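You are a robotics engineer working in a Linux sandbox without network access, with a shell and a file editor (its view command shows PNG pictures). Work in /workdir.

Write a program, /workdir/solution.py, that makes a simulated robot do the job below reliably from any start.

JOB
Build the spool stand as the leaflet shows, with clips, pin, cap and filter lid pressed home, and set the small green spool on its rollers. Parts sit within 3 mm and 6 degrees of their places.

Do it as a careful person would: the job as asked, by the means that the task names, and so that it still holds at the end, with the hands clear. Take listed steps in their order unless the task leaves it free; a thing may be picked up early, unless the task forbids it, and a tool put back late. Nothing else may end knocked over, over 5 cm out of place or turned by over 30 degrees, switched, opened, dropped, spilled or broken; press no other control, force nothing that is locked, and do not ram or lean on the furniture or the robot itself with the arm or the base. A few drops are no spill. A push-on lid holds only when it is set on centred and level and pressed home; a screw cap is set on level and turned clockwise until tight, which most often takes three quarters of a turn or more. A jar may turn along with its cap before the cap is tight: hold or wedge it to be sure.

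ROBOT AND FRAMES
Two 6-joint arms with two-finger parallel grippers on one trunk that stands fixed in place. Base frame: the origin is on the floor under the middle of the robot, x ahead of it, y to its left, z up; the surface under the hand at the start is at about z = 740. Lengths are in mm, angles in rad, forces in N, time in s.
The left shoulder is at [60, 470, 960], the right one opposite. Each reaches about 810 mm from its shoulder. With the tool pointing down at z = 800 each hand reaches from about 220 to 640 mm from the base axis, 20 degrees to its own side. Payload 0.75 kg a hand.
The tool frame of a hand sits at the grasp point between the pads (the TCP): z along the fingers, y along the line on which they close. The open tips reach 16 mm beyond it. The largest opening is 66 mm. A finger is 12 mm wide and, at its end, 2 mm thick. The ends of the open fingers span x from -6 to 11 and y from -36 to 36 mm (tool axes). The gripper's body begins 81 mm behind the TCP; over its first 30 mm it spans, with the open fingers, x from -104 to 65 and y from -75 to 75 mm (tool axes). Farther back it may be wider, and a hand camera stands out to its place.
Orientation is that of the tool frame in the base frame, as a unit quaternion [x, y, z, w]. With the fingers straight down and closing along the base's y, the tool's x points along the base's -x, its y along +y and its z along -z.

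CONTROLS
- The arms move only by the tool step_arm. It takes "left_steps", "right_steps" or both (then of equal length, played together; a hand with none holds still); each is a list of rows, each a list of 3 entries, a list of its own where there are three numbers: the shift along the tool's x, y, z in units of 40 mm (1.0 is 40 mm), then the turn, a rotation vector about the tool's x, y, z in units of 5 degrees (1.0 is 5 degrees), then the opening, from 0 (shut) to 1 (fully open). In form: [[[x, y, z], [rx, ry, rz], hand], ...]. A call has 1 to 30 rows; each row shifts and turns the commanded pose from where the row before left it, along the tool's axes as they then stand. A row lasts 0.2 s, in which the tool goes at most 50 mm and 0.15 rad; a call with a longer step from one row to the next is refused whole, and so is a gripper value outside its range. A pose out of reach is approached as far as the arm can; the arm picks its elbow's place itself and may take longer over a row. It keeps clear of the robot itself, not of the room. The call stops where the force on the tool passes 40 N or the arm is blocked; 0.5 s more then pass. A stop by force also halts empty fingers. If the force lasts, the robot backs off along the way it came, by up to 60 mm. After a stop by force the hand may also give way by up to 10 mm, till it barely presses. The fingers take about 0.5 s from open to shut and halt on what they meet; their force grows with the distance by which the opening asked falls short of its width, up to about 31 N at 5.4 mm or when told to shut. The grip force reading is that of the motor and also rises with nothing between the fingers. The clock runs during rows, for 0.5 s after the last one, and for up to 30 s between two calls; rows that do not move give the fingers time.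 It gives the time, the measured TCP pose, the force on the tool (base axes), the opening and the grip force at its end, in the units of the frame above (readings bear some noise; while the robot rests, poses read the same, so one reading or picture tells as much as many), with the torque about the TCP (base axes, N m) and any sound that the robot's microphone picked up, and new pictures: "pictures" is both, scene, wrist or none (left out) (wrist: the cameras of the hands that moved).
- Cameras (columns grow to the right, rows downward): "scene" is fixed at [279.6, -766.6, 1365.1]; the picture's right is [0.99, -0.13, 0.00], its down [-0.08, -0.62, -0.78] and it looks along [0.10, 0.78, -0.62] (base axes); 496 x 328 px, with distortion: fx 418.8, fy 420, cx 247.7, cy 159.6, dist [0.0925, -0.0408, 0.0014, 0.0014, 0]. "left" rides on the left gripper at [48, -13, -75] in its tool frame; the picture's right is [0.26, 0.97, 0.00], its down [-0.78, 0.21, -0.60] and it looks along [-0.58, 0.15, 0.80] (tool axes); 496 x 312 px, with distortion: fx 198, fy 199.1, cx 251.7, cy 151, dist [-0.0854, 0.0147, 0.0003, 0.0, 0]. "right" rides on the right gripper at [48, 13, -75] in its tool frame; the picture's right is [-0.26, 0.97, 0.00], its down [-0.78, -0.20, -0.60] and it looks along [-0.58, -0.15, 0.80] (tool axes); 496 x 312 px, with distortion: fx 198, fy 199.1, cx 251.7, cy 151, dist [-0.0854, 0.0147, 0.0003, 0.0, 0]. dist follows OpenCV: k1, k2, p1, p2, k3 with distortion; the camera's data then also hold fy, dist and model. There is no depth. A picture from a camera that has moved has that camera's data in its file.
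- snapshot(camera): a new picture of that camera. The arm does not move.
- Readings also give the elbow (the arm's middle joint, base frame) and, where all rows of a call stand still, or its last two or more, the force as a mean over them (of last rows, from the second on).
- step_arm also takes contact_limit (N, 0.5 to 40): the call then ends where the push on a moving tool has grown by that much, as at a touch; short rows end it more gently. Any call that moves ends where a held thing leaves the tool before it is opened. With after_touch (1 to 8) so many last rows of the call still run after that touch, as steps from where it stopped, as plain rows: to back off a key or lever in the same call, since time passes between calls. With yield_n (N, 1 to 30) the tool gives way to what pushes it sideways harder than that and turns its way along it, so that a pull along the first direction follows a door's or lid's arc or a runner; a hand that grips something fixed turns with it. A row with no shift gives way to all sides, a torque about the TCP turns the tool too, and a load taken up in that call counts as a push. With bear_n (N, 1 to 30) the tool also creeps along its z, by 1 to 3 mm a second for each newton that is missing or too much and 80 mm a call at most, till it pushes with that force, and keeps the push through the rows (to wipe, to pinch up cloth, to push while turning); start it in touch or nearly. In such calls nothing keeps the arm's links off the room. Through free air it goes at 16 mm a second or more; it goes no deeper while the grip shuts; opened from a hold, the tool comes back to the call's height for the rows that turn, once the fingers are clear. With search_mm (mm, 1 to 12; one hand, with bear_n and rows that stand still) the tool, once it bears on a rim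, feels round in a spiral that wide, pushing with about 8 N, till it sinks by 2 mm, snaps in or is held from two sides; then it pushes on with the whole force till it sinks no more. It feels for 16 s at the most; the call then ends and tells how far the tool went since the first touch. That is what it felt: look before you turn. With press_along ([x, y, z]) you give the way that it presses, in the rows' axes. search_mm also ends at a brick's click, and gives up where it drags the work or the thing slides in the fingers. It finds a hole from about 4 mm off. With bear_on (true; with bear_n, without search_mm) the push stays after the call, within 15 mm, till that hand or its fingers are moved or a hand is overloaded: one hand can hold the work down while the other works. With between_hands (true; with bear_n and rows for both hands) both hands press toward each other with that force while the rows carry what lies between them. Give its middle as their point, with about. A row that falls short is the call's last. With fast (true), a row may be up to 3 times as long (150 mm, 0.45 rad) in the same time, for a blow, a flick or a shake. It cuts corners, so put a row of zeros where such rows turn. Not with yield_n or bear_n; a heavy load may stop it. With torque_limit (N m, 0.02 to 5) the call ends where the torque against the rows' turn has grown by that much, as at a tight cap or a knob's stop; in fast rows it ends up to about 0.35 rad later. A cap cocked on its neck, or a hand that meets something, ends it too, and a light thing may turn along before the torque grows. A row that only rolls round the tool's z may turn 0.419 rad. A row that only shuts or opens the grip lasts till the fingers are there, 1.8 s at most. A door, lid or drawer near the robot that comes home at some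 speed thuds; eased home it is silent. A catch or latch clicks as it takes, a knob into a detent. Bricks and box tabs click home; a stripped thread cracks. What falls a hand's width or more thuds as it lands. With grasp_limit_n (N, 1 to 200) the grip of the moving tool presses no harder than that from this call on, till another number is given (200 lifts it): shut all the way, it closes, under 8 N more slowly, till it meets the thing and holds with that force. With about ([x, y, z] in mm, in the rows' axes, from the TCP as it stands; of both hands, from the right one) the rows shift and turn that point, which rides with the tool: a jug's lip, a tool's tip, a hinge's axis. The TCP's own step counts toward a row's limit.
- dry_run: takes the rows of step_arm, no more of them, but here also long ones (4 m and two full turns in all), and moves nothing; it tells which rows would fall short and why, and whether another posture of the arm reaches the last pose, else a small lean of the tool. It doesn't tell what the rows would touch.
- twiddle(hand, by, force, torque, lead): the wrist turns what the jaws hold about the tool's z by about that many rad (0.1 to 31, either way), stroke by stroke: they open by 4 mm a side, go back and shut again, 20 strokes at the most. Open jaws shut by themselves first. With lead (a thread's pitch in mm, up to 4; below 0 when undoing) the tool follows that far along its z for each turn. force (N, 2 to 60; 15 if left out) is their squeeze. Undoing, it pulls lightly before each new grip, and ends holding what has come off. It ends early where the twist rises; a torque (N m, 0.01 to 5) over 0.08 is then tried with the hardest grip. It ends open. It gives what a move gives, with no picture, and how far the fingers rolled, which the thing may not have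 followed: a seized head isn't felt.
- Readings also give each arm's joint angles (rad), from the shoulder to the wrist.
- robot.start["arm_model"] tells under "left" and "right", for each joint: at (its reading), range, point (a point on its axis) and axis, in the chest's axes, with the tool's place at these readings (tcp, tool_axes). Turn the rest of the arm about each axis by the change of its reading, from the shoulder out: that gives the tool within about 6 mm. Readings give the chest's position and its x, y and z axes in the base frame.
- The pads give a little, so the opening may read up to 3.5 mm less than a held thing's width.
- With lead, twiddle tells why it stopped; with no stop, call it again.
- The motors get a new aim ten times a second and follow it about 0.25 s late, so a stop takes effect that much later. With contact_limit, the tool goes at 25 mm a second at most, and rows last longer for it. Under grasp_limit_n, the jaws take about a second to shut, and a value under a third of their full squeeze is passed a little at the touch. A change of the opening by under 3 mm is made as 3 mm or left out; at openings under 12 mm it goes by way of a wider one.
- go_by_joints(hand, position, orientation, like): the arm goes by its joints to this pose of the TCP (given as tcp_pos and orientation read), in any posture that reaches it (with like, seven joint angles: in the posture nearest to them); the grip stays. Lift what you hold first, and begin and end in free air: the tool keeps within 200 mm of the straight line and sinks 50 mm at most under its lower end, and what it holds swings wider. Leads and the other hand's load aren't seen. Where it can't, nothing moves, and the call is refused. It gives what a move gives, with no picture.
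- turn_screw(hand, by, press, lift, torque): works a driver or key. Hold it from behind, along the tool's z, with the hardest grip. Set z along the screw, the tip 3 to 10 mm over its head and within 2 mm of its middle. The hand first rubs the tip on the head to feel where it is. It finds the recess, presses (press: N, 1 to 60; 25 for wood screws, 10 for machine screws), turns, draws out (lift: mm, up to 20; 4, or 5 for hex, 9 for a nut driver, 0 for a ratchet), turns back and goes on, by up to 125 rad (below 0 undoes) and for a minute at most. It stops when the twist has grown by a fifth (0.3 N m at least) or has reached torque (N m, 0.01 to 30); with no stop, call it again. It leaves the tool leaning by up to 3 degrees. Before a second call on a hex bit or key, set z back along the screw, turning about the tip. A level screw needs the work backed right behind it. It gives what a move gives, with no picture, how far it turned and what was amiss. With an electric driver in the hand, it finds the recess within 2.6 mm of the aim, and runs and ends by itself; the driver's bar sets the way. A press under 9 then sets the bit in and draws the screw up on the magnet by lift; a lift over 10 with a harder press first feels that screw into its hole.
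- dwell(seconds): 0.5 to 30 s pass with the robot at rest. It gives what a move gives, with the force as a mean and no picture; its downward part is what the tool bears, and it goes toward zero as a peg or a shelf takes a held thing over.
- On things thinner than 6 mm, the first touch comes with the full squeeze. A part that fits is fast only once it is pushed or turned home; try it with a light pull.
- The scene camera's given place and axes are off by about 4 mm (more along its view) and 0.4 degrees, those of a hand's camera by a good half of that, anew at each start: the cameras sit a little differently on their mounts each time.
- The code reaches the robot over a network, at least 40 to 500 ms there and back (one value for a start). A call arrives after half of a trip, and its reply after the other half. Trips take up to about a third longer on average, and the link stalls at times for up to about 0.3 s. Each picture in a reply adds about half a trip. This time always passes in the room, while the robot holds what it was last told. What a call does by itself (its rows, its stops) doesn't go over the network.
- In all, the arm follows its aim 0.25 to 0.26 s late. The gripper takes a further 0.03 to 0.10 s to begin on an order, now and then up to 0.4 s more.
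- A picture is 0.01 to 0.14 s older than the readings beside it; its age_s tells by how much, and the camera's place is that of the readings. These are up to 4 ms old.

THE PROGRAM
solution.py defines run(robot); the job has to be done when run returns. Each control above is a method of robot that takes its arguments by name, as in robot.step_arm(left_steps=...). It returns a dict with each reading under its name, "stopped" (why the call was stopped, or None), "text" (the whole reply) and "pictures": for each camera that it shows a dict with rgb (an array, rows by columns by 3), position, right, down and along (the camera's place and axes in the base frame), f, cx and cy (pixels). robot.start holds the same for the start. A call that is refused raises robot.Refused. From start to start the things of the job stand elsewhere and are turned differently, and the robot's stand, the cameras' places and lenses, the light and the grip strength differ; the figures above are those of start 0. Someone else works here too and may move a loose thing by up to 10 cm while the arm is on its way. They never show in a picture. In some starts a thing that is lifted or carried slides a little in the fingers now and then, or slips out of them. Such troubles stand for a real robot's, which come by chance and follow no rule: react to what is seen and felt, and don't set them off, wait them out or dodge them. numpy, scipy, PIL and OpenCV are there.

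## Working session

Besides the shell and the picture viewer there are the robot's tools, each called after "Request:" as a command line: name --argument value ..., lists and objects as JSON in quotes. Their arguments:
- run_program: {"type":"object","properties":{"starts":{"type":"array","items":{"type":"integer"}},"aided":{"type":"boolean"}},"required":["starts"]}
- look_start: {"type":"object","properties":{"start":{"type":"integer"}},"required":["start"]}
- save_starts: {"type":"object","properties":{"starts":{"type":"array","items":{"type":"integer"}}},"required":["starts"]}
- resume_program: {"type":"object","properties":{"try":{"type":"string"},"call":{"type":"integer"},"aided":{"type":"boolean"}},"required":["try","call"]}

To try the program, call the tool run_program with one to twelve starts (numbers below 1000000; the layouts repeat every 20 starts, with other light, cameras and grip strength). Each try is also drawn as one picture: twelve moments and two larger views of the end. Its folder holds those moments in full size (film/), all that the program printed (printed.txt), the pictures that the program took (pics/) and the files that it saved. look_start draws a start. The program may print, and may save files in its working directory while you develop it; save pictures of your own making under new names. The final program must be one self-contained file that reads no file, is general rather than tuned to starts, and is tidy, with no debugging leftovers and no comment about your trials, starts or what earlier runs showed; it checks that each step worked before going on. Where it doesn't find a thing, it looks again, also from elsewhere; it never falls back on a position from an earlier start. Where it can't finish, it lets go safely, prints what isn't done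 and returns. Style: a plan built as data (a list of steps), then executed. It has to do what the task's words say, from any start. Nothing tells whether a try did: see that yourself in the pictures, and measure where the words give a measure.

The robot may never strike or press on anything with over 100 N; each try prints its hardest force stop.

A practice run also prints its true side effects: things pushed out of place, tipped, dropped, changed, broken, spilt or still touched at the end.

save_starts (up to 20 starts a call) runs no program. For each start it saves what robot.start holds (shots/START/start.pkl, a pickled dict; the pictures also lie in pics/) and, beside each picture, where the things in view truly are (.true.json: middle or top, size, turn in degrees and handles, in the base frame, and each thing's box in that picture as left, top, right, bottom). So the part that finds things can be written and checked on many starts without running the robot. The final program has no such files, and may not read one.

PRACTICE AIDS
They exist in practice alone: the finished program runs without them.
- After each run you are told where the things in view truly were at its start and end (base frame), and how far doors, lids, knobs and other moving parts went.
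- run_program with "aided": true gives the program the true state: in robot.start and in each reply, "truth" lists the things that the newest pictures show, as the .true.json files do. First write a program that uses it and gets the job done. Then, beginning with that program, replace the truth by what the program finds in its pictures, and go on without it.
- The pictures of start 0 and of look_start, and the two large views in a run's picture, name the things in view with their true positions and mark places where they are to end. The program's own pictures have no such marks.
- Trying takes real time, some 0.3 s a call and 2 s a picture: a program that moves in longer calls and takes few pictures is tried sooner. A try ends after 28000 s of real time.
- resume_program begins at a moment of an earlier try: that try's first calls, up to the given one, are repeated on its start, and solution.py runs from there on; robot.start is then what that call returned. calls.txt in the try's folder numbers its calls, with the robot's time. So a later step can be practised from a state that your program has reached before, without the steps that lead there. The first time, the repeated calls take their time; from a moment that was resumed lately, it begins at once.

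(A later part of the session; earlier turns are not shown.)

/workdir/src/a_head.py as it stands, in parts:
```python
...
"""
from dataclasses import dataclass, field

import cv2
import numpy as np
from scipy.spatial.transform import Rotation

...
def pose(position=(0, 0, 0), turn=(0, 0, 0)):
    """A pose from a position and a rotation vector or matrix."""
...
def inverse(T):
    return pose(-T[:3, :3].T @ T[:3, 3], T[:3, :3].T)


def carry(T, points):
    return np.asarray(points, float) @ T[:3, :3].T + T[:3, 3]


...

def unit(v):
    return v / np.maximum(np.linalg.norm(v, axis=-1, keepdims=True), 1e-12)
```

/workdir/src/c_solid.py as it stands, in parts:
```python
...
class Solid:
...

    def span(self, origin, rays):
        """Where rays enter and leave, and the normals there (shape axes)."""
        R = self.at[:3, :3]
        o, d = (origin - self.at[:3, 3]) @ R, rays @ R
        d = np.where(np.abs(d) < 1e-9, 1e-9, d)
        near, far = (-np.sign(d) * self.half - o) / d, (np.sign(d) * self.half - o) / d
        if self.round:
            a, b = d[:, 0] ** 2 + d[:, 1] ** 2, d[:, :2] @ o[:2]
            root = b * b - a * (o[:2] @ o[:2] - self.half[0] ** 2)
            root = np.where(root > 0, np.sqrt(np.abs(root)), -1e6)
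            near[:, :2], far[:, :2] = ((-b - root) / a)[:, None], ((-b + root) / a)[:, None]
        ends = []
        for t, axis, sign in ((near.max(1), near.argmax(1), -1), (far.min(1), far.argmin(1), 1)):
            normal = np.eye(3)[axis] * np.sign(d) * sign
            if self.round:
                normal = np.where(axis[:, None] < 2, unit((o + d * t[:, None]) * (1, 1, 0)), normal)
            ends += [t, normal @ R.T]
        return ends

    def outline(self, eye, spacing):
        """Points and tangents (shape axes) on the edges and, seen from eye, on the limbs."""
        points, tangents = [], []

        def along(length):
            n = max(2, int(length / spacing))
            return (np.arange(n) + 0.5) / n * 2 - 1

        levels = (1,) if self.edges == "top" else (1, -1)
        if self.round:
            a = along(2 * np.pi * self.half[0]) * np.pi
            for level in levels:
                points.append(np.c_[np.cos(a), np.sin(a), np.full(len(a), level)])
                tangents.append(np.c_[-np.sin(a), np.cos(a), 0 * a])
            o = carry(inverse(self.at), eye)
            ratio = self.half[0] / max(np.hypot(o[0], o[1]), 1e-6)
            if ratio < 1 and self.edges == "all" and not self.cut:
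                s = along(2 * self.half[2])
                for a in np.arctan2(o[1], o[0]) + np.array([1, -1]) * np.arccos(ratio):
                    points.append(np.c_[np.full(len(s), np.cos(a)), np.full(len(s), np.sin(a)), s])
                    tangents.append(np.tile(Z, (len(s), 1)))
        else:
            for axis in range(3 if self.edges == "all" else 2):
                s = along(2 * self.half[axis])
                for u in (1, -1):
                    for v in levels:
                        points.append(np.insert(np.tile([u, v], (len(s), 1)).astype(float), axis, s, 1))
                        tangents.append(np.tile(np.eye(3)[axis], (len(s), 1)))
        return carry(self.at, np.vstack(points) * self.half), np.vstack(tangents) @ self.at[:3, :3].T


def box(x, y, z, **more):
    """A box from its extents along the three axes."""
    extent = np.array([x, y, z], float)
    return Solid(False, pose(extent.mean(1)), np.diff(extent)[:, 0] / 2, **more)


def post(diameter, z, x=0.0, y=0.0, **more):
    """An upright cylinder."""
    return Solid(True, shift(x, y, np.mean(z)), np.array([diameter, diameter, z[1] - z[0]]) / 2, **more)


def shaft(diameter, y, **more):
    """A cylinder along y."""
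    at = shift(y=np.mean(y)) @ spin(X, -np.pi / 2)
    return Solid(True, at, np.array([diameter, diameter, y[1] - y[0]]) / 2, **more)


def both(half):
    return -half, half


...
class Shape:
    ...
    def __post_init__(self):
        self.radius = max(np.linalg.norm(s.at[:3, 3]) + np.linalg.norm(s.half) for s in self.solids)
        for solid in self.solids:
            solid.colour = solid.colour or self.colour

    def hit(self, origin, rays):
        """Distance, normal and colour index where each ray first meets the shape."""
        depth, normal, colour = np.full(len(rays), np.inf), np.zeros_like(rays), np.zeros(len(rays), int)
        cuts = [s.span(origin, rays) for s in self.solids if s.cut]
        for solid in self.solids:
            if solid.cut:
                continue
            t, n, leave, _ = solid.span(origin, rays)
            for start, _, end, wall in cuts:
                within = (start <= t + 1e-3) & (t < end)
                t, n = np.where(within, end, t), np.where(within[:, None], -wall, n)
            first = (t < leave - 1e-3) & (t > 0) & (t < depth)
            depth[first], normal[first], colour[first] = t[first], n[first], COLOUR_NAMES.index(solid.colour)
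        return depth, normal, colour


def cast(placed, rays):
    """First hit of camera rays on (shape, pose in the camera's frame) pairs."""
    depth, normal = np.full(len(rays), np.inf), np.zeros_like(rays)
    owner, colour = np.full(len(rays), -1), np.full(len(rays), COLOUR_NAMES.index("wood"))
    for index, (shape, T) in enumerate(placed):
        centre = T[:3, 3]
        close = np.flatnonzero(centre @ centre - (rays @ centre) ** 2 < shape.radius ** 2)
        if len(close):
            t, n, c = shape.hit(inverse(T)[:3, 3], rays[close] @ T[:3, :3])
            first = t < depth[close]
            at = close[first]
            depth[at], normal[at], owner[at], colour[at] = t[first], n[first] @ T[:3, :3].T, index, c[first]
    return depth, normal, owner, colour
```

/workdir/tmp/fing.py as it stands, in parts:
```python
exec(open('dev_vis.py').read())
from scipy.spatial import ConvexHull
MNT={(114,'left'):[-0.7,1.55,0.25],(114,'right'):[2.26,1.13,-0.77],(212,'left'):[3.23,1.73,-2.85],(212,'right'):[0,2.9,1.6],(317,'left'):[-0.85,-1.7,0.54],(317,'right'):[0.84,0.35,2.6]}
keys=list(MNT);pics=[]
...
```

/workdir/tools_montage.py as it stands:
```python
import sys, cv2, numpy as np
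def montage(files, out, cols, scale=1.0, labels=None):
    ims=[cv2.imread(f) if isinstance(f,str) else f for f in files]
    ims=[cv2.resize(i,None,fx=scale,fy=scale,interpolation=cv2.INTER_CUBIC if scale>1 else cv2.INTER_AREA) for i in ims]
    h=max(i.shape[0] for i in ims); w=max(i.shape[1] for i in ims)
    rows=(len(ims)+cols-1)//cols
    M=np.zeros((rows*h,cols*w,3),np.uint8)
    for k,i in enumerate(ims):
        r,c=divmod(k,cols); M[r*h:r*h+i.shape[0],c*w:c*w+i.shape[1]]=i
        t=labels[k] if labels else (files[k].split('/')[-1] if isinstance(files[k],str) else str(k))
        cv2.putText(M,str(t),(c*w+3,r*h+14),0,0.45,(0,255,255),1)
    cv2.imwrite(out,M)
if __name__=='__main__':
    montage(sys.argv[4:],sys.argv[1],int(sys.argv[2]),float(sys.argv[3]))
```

View /workdir/tmp/a.png

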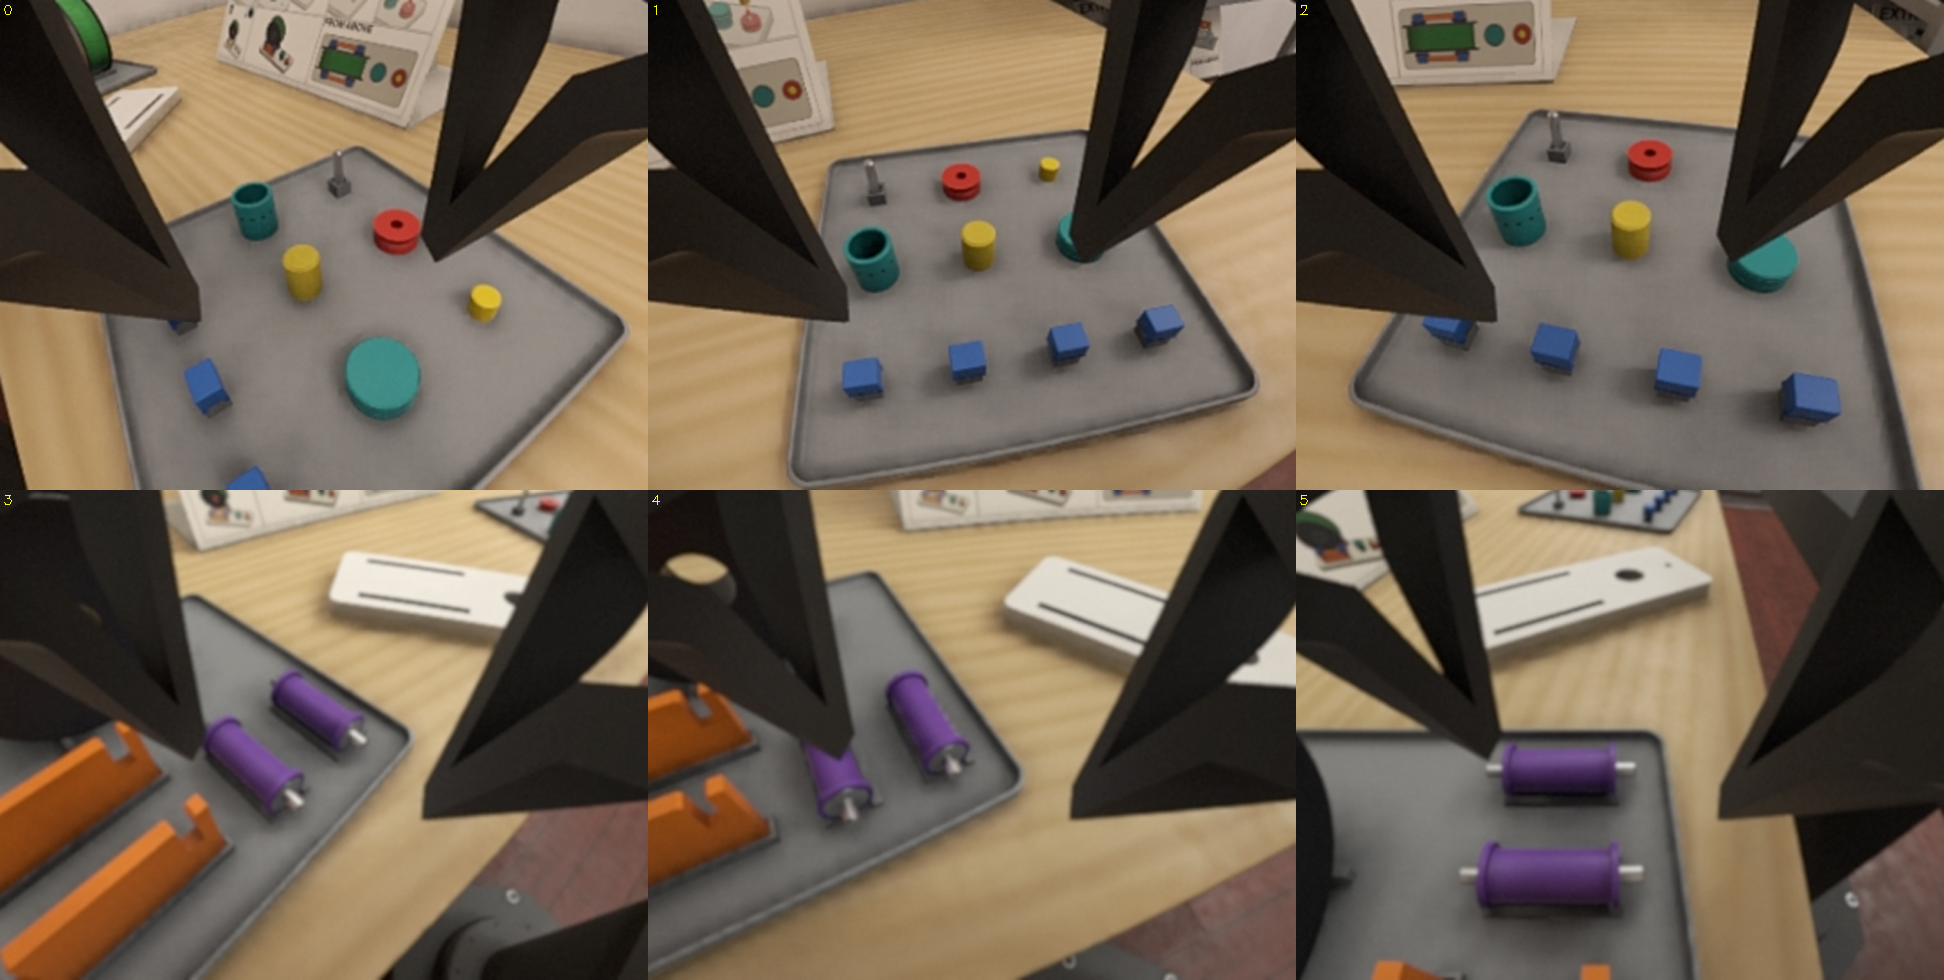

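```bash
cd /workdir && mkdir -p old && cp -r src old/src_v0 && cp dev_vis.py old/ && python - <<'E'
s=open('src/a_head.py').read()
s=s.replace("from dataclasses import dataclass, field\n","from dataclasses import dataclass\n").replace("from scipy.spatial.transform","from scipy.spatial import ConvexHull\nfrom scipy.spatial.transform")
s=s.replace('''def unit(v):''','''def skew(v):
    return np.cross(np.eye(3), v)


def unit(v):''')
open('src/a_head.py','w').write(s)
E
cat > src/b_colour.py <<'E'
# ---------------------------------------------------------------- colours

COLOURS = {
    "black": (0.10, 0.10, 0.10), "grey": (0.48, 0.49, 0.51), "white": (0.9, 0.9, 0.9), "steel": (0.5, 0.5, 0.5),
    "wood": (0.72, 0.62, 0.45), "orange": (0.60, 0.31, 0.15), "red": (0.66, 0.20, 0.19),
    "purple": (0.29, 0.17, 0.44), "blue": (0.21, 0.37, 0.66), "teal": (0.20, 0.53, 0.56),
    "yellow": (0.72, 0.64, 0.21), "green": (0.19, 0.46, 0.22),
}
COLOUR = {name: index for index, name in enumerate(COLOURS)}
PALETTE = np.array(list(COLOURS.values()))
GAMMA = 2.2


def wood_colour(rgb):
    """The table's colour in a picture, or None where too little of it shows."""
    hue, saturation, value = cv2.split(cv2.cvtColor(rgb, cv2.COLOR_RGB2HSV))
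    wooden = (hue > 24) & (hue < 75) & (saturation > 0.25) & (saturation < 0.62) & (value > 0.3)
    return np.median(rgb[wooden], 0) if wooden.mean() > 0.03 else None


def name_colours(rgb):
    """The index of the nearest colour for each pixel of a balanced picture."""
    smooth = cv2.GaussianBlur(rgb, (0, 0), 0.8)
    labels = (unit(smooth) @ unit(PALETTE).T).argmax(-1)
    value = smooth.max(-1)
    plain = (labels <= COLOUR["steel"]) | (value < 0.1)
    shade = np.select([value < 0.3, value < 0.66], [COLOUR["black"], COLOUR["grey"]], COLOUR["white"])
    return np.where(plain, shade, labels).astype(np.uint8)


E
python - <<'E'
s=open('/workdir/src/c_solid.py').read()
s=s.replace('''def box(x, y, z, **more):''','''class Hull:
    """The convex solid that wraps some points."""
    cut, edges, colour = False, "all", None

    def __init__(self, points):
        hull = ConvexHull(points)
        self.corners, self.planes = hull.points, hull.equations
        self.ridges = [self.corners[np.delete(hull.simplices[a], k)]
                       for a, beside in enumerate(hull.neighbors) for k, b in enumerate(beside)
                       if a < b and self.planes[a, :3] @ self.planes[b, :3] < 0.99]

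    def span(self, origin, rays):
        towards = rays @ self.planes[:, :3].T
        t = -(self.planes[:, :3] @ origin + self.planes[:, 3]) / np.where(np.abs(towards) < 1e-9, 1e-9, towards)
        near, far = np.where(towards < 0, t, -1e9), np.where(towards < 0, 1e9, t)
        return near.max(1), self.planes[near.argmax(1), :3], far.min(1), self.planes[far.argmin(1), :3]

    def outline(self, eye, spacing):
        points = [a + (b - a) * (strokes(np.linalg.norm(b - a), spacing)[:, None] + 1) / 2 for a, b in self.ridges]
        return np.vstack(points), np.repeat([unit(b - a) for a, b in self.ridges], list(map(len, points)), 0)


def strokes(length, spacing):
    """Evenly spaced places between -1 and 1 along a line of this length."""
    count = max(2, int(length / spacing))
    return (np.arange(count) + 0.5) / count * 2 - 1


def box(x, y, z, **more):''')
s=s.replace('''        points, tangents = [], []

        def along(length):
            n = max(2, int(length / spacing))
            return (np.arange(n) + 0.5) / n * 2 - 1

''','''        points, tangents = [], []
''').replace("along(2 * np.pi * self.half[0])","strokes(2 * np.pi * self.half[0], spacing)").replace("along(2 * self.half[2])","strokes(2 * self.half[2], spacing)").replace("along(2 * self.half[axis])","strokes(2 * self.half[axis], spacing)")
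s=s.replace('''    def span(self, origin, rays):
        """Where rays''','''    @property
    def corners(self):
        return carry(self.at, (np.indices((2, 2, 2)).reshape(3, -1).T * 2 - 1) * self.half)

    def span(self, origin, rays):
        """Where rays''')
s=s.replace('''        self.radius = max(np.linalg.norm(s.at[:3, 3]) + np.linalg.norm(s.half) for s in self.solids)
''','''        self.corners = np.vstack([solid.corners for solid in self.solids])
        self.low, self.high = self.corners.min(0), self.corners.max(0)
        self.middle, self.radius = (self.low + self.high) / 2, np.linalg.norm(self.high - self.low) / 2
''').replace("COLOUR_NAMES.index(solid.colour)","COLOUR[solid.colour]").replace('np.full(len(rays), COLOUR_NAMES.index("wood"))','np.full(len(rays), COLOUR["grey"])').replace("centre = T[:3, 3]","centre = carry(T, shape.middle)")
open('/workdir/src/c_solid.py','w').write(s)
E
cat > src/d_shapes.py <<'E'
# ---------------------------------------------------------------- the parts

TABLE_Z, TRAY_Z, DECK_Z = 740.0, 744.0, 760.0
CRADLE_X, SLOT_Y, POT_X, PIN_X, NOTCH_X = -47.5, 34.0, 51.5, 100.5, 38.0
FINGER_TIP = np.array([[10.4, -0.1, 15.3], [0.4, -0.1, 15.3], [10.4, 1.7, 15.3], [0.4, 1.7, 15.3]])
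FINGER_WAIST = np.array([[23.5, 5.7, -44], [-21.1, 5.9, -44], [21.8, 28.6, -44], [-10, 20, -44]])
FINGER_ROOT = np.array([[x, y, z] for y in (4, 27) for x, z in (
    (23, -42), (28, -45), (31, -51), (32, -58), (31, -70), (-27, -70), (-23, -42))], float)


def rounded_plate(x, y, z, corner, **more):
    posts = [post(2 * corner, z, u * (x - corner), v * (y - corner), **more) for u in (1, -1) for v in (1, -1)]
    return [box(both(x), both(y - corner), z, **more), box(both(x - corner), both(y), z, **more)] + posts


def make_shapes():
    """Wheels have their origin on their axis, the base on its top face, the others in the middle of their foot."""
    hole = dict(cut=True, edges="top")
    neck = (FINGER_TIP + FINGER_WAIST) / 2
    fingers = {(name, side): Shape("black", [Hull(np.vstack(ends) * (1, side, 1))])
               for name, ends in (("tip", (FINGER_TIP, neck)), ("blade", (neck, FINGER_WAIST))) for side in (1, -1)}
    return {
        **fingers,
        "base": Shape("white", rounded_plate(122.5, 50, (-20, 0), 10.5, edges="top") + [
            box((CRADLE_X - 50, CRADLE_X + 50), (y - 4.2, y + 4.2), (-14, 0), **hole) for y in both(SLOT_Y)] + [
            post(31, (-14, 0), POT_X, **hole), post(8.6, (-14, 0), PIN_X, **hole)]),
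        "cheek": Shape("orange", [box(both(49.5), both(3.8), (0, 52))] + [
            box((x - 4.5, x + 4.5), both(3.8), (33, 52), cut=True) for x in both(NOTCH_X)]),
        "roller": Shape("purple", [shaft(22, both(25.5)), shaft(28, (25.5, 28.5)), shaft(28, (-28.5, -25.5)),
                                   shaft(8, both(40), colour="steel", edges="none")]),
        "clip": Shape("blue", [box(both(8.8), both(7), (10, 24)), box(both(4.2), both(4), (0, 10), edges="none")]),
        "pot": Shape("teal", [post(30, (0, 34)), post(24, (3, 34), **hole)]),
        "wad": Shape("yellow", [post(22, (0, 30))]),
        "lid": Shape("teal", [post(36, (0, 16))]),
        "pin": Shape("steel", [post(8, (0, 40))]),
        "holder": Shape("black", [box(both(7), both(7), (0, 14)), post(8, (14, 40), colour="steel", edges="none")]),
        "pulley": Shape("red", [post(32, (0, 3.6)), post(26, (3.6, 10.4)), post(32, (10.4, 14)),
                                post(9, (0, 14), **hole)]),
        "cap": Shape("yellow", [post(16, (0, 15))]),
        "spool": Shape("green", [shaft(140, (19.5, 22.5), colour="black"), shaft(140, (-22.5, -19.5), colour="black"),
                                 shaft(128, both(19.5), edges="none")]),
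    }


SHAPES = make_shapes()
REST_HEIGHT = {"base": DECK_Z, "roller": TRAY_Z + 14, "spool": TRAY_Z + 70}
SYMMETRY = {"base": 360, "cheek": 180, "roller": 180, "clip": 180, "spool": 180, "holder": 90}


E
cat > src/e_view.py <<'E'
# ---------------------------------------------------------------- pictures


class View:
    """One hand camera's picture, balanced so that the table has its known colour."""

    def __init__(self, picture, cast_colour=None):
        rgb = np.ascontiguousarray(picture["rgb"][..., :3], np.float32) / 255
        wood = wood_colour(rgb)
        self.cast_colour = next(c for c in (cast_colour, wood, COLOURS["wood"]) if c is not None)
        rgb = rgb * np.float32(np.divide(COLOURS["wood"], self.cast_colour))
        if wood is not None:
            rgb *= np.sum(self.cast_colour) / wood.sum()
        self.labels, self.light = name_colours(rgb), rgb ** GAMMA
        self.size = np.array(rgb.shape[1::-1])
        self.focal = np.array([picture["f"], picture.get("fy", picture["f"])], float)
        self.centre = np.array([picture["cx"], picture["cy"]], float)
        self.dist = np.array(picture.get("dist", np.zeros(5)), float)
        axes = np.c_[picture["right"], picture["down"], picture["along"]]
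        self.reported = pose(picture["position"], Rotation.from_matrix(axes).as_matrix())
        self.hidden = np.zeros(rgb.shape[:2], np.uint8)

    def bend(self, xy):
        k1, k2, p1, p2, k3 = self.dist
        x, y = xy[..., 0], xy[..., 1]
        r = x * x + y * y
        radial = 1 + r * (k1 + r * (k2 + r * k3))
        return np.stack([x * radial + 2 * p1 * x * y + p2 * (r + 2 * x * x),
                         y * radial + 2 * p2 * x * y + p1 * (r + 2 * y * y)], -1)

    def project(self, points):
        """Pixels of points given in the camera's frame."""
        xy = np.clip(points[..., :2] / np.maximum(points[..., 2:], 1e-3), -3, 3)
        return self.bend(xy) * self.focal + self.centre

    def rays(self, pixels):
        """Unit rays through pixels, in the camera's frame."""
        goal = (np.asarray(pixels, float) - self.centre) / self.focal
        xy = goal.copy()
        for _ in range(8):
            xy += goal - self.bend(xy)
        return unit(np.concatenate([xy, np.ones_like(xy[..., :1])], -1))

    def hide(self, points, margin):
        """Marks the pixels that the convex hull of these points (camera's frame) covers."""
        between = (points[:, None, None] + (points - points[:, None])[:, :, None] * np.linspace(0, 1, 5)[:, None])
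        outline = cv2.convexHull(np.rint(self.project(between.reshape(-1, 3))).astype(np.int32))
        cv2.fillPoly(self.hidden, [outline], 1)
        cv2.polylines(self.hidden, [outline], True, 1, 2 * margin + 1)

    def shows(self, pixels, margin=2):
        """Which pixels lie in the picture and are not hidden."""
        inside = ((pixels >= margin) & (pixels <= self.size - 1 - margin)).all(-1)
        return inside & (self.read(self.hidden, pixels) == 0)

    def read(self, image, pixels):
        at = np.clip(np.rint(pixels).astype(int), 0, self.size - 1)
        return image[at[..., 1], at[..., 0]]

    def sample(self, pixels):
        grid = np.asarray(pixels, np.float32).reshape(len(pixels), -1, 2)
        found = cv2.remap(self.light, grid, None, cv2.INTER_CUBIC, borderMode=cv2.BORDER_REPLICATE)
        return found.reshape(pixels.shape[:-1] + (3,))


@dataclass
class Edges:
    """Model points that should lie on edges in a picture, and how those edges should look."""
    points: np.ndarray
    normals: np.ndarray
    outward: np.ndarray
    filters: np.ndarray = None
    signed: np.ndarray = None
    found: np.ndarray = None
    strength: np.ndarray = None

    def search(self, view, T, reach):
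        """Looks up to reach pixels to either side of each model point for its edge in the picture."""
        pixels = view.project(carry(T, self.points))
        steps = np.arange(-reach - 1.5, reach + 1.6, 0.5)
        lines = pixels[:, None] + steps[:, None] * self.normals[:, None]
        aside = self.normals[:, None, ::-1] * (1, -1)
        profile = sum((view.sample(lines + k * aside) * self.filters[:, None]).sum(-1) for k in (-1, 0, 1)) / 3
        slope = (profile[:, 4:] - profile[:, :-4]) + (profile[:, 3:-1] - profile[:, 1:-3])
        slope = np.where(self.signed[:, None], slope, np.abs(slope)) * view.shows(lines[:, 2:-2])
        steps, middle = steps[3:-3], slope[:, 1:-1]
        peaks = (middle >= slope[:, :-2]) & (middle > slope[:, 2:])
        best = (middle * peaks * np.exp(-0.5 * (steps / (0.9 * reach)) ** 2)).argmax(1)
        rows = np.arange(len(best))
        low, top, high = slope[rows, best], slope[rows, best + 1], slope[rows, best + 2]
        offset = steps[best] + 0.25 * (high - low) / np.maximum(2 * top - low - high, 1e-6)
        self.strength = np.where(peaks[rows, best], np.clip((top - 0.012) / 0.05, 0, 1), 0)
        self.found = pixels + np.clip(offset, -reach - 1, reach + 1)[:, None] * self.normals

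    def misses(self, view, T):
        """How far each found edge lies from its model point (pixels), and the slope of that by a twist of T."""
        seen = carry(T, self.points)
        pixels = view.project(seen)
        slopes = np.stack([((view.project(seen + 0.01 * a) - pixels) * self.normals).sum(1) * 100
                           for a in (X, Y, Z)], 1)
        return ((self.found - pixels) * self.normals).sum(1), np.c_[slopes, np.cross(seen, slopes)]

    def agreement(self, view, T):
        """The share of the model's edges that the picture bears out."""
        return np.mean((np.abs(self.misses(view, T)[0]) < 1.0) & (self.strength > 0.1))


def visible_edges(view, placed, index, spacing=2.5):
    """The edges of placed[index] that the camera sees, given everything else that is placed."""
    shape, T = placed[index]
    step = max(0.7, spacing * np.linalg.norm(carry(T, shape.middle)) / view.focal[0])
    outlines = [solid.outline(inverse(T)[:3, 3], step) for solid in shape.solids if solid.edges != "none"]
    points, tangents = (np.vstack(part) for part in zip(*outlines))
    seen = carry(T, points)
    pixels = view.project(seen)
    way = view.project(seen + 0.1 * tangents @ T[:3, :3].T) - pixels
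    normals = unit(way[:, ::-1] * (1, -1))
    keep = (seen[:, 2] > 10) & (np.linalg.norm(way, axis=1) * seen[:, 2] > 0.03 * view.focal[0])
    keep &= view.shows(pixels + 2 * normals) & view.shows(pixels - 2 * normals)
    points, pixels, normals, reach = points[keep], pixels[keep], normals[keep], np.linalg.norm(seen[keep], axis=1)
    probes = pixels + np.array([-0.1, 0.1, -1.6, 1.6])[:, None, None] * normals
    depth, facing, owner, colour = (found.reshape((4, len(points)) + found.shape[1:])
                                    for found in cast(placed, view.rays(probes.reshape(-1, 2))))
    slack = 1.0 + 0.012 * reach
    own = (owner[:2] == index) & (np.abs(depth[:2] - reach) < slack)
    keep = own.any(0) & (depth[:2].min(0) > reach - slack) & (colour[:2] == colour[2:]).all(0)
    backdrop = view.read(view.labels, pixels + np.array([-5, 5])[:, None, None] * normals) == COLOUR["wood"]
    colour = np.where((owner[:2] < 0) & (backdrop | (shape.colour == "white")), COLOUR["wood"], colour[:2])
    before, after = PALETTE[colour] ** GAMMA
    contrast, brighter = unit(after) - unit(before), (after - before).sum(1)
    tinted = np.linalg.norm(contrast, axis=1) > 0.2
    crease = (facing[0] * facing[1]).sum(1) < 0.6
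    keep &= (colour[0] != colour[1]) | ((crease | ~own.all(0)) & (colour[0] != COLOUR["black"]))
    keep &= tinted | (((facing[:2] * facing[2:]).sum(-1) > 0.5) | (owner[:2] != index)).all(0)
    on_black = (colour == COLOUR["black"]).any(0)
    tinted &= ~on_black
    sign = np.where(on_black | (np.abs(brighter) > 1.0), np.sign(brighter), 0)
    if shape.colour == "white":
        own &= facing[:2] @ T[:3, 2] > 0.9
        keep &= own.any(0)
        sign = np.where(own[1], 1, -1)
    filters = np.where(tinted[:, None], unit(contrast), unit(before + after) * np.where(sign < 0, -1, 1)[:, None])
    outward = own[0].astype(float) - own[1]
    return Edges(*(part[keep] for part in (points, normals, outward, filters, tinted | (sign != 0))))


@dataclass
class Patch:
    """How well a shape's silhouette covers its colour in a picture, once shifted."""
    overlap: float = 0.0
    area: float = 0.0
    share: float = 0.0
    pixel: np.ndarray = None
    point: np.ndarray = None
    shift: np.ndarray = None


def match_patch(view, placed, index, radius):
    """Slides the silhouette of placed[index] by up to radius pixels onto the pixels of its colour."""
    shape, T = placed[index]
    corners = view.project(carry(T, shape.corners))
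    rim = 3 + 0.05 * min(np.ptp(corners, axis=0).max(), 150)
    low, high = np.maximum(corners.min(0) - rim, -20), np.minimum(corners.max(0) + rim, view.size + 20)
    if (high - low < 4).any() or carry(T, shape.middle)[2] < 20:
        return Patch()
    stride = max(1, int(np.sqrt(np.prod(high - low) / 1500)))
    pad, low = int(radius / stride) + 1, np.rint(low)
    columns, rows = ((high - low) / stride).astype(int) + 1
    wide = low + stride * np.stack(np.meshgrid(np.arange(-pad, columns + pad), np.arange(-pad, rows + pad)), -1)
    pixels = wide[pad:-pad, pad:-pad].reshape(-1, 2)
    rays = view.rays(pixels)
    depth, facing, owner, colour = cast(placed, rays)
    alike = colour == COLOUR[shape.colour]
    own = alike & (owner == index)
    if shape.colour == "white":
        own &= np.abs(carry(inverse(T), rays * np.where(own, depth, 0)[:, None])[:, 2]) < 0.5
    if own.sum() < 6:
        return Patch()
    inner = np.float32(own).reshape(rows, columns)
    ring = cv2.dilate(inner, np.ones((2 * int(rim / stride) + 3,) * 2)) * ~alike.reshape(rows, columns)
    shown, right = view.shows(wide, 0), view.read(view.labels, wide) == COLOUR[shape.colour]
    hits, lacks, strays = (cv2.matchTemplate(np.float32(image), np.float32(mask), cv2.TM_CCORR) for image, mask in (
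        (shown & right, inner), (shown & ~right, inner), (shown & right, ring)))
    shifts = stride * np.stack(np.meshgrid(*[np.arange(-pad, pad + 1)] * 2), -1)
    worth = hits - lacks - strays - 0.004 * own.sum() * np.linalg.norm(shifts, axis=-1)
    best = np.unravel_index(worth.argmax(), worth.shape)
    middle = np.flatnonzero(own)[np.linalg.norm(pixels[own] - pixels[own].mean(0), axis=1).argmin()]
    seen = hits[best] + lacks[best]
    return Patch(hits[best] / max(seen + strays[best], 1), seen * stride ** 2, seen / own.sum(),
                 pixels[middle] + shifts[best], carry(inverse(T), rays[middle] * depth[middle]), shifts[best])


E
cat > tmp/t.py <<'E'
import glob,pickle
for f in sorted(glob.glob('/workdir/src/[a-f]*.py')): exec(compile(open(f).read(),f,'exec'))
from tools_montage import montage
ims=[]
def lab(v): return np.ascontiguousarray((PALETTE[v.labels][::-1,::-1,::-1]*255).astype(np.uint8))
for i,c in ((7,'right'),(19,'right'),(18,'left'),(8,'left'),(9,'right'),(13,'right')):
    s=pickle.load(open(f'shots/{i}/start.pkl','rb'));ims.append(lab(View(s['pictures'][c])))
for st,side,ii in ((114,'right',(3,22)),(212,'left',(5,21)),(212,'right',(5,21))):
  Lg=[l for l in pickle.load(open(f'runs/008_start{st}/log.pkl','rb')) if l['tag']=='cal' and l['side']==side]
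  for i in ii: ims.append(lab(View(Lg[i]['r']['pictures'][side])))
montage(ims,'tmp/a.png',3,1.2)
E
python tmp/t.py
```

```text
(no output)
```

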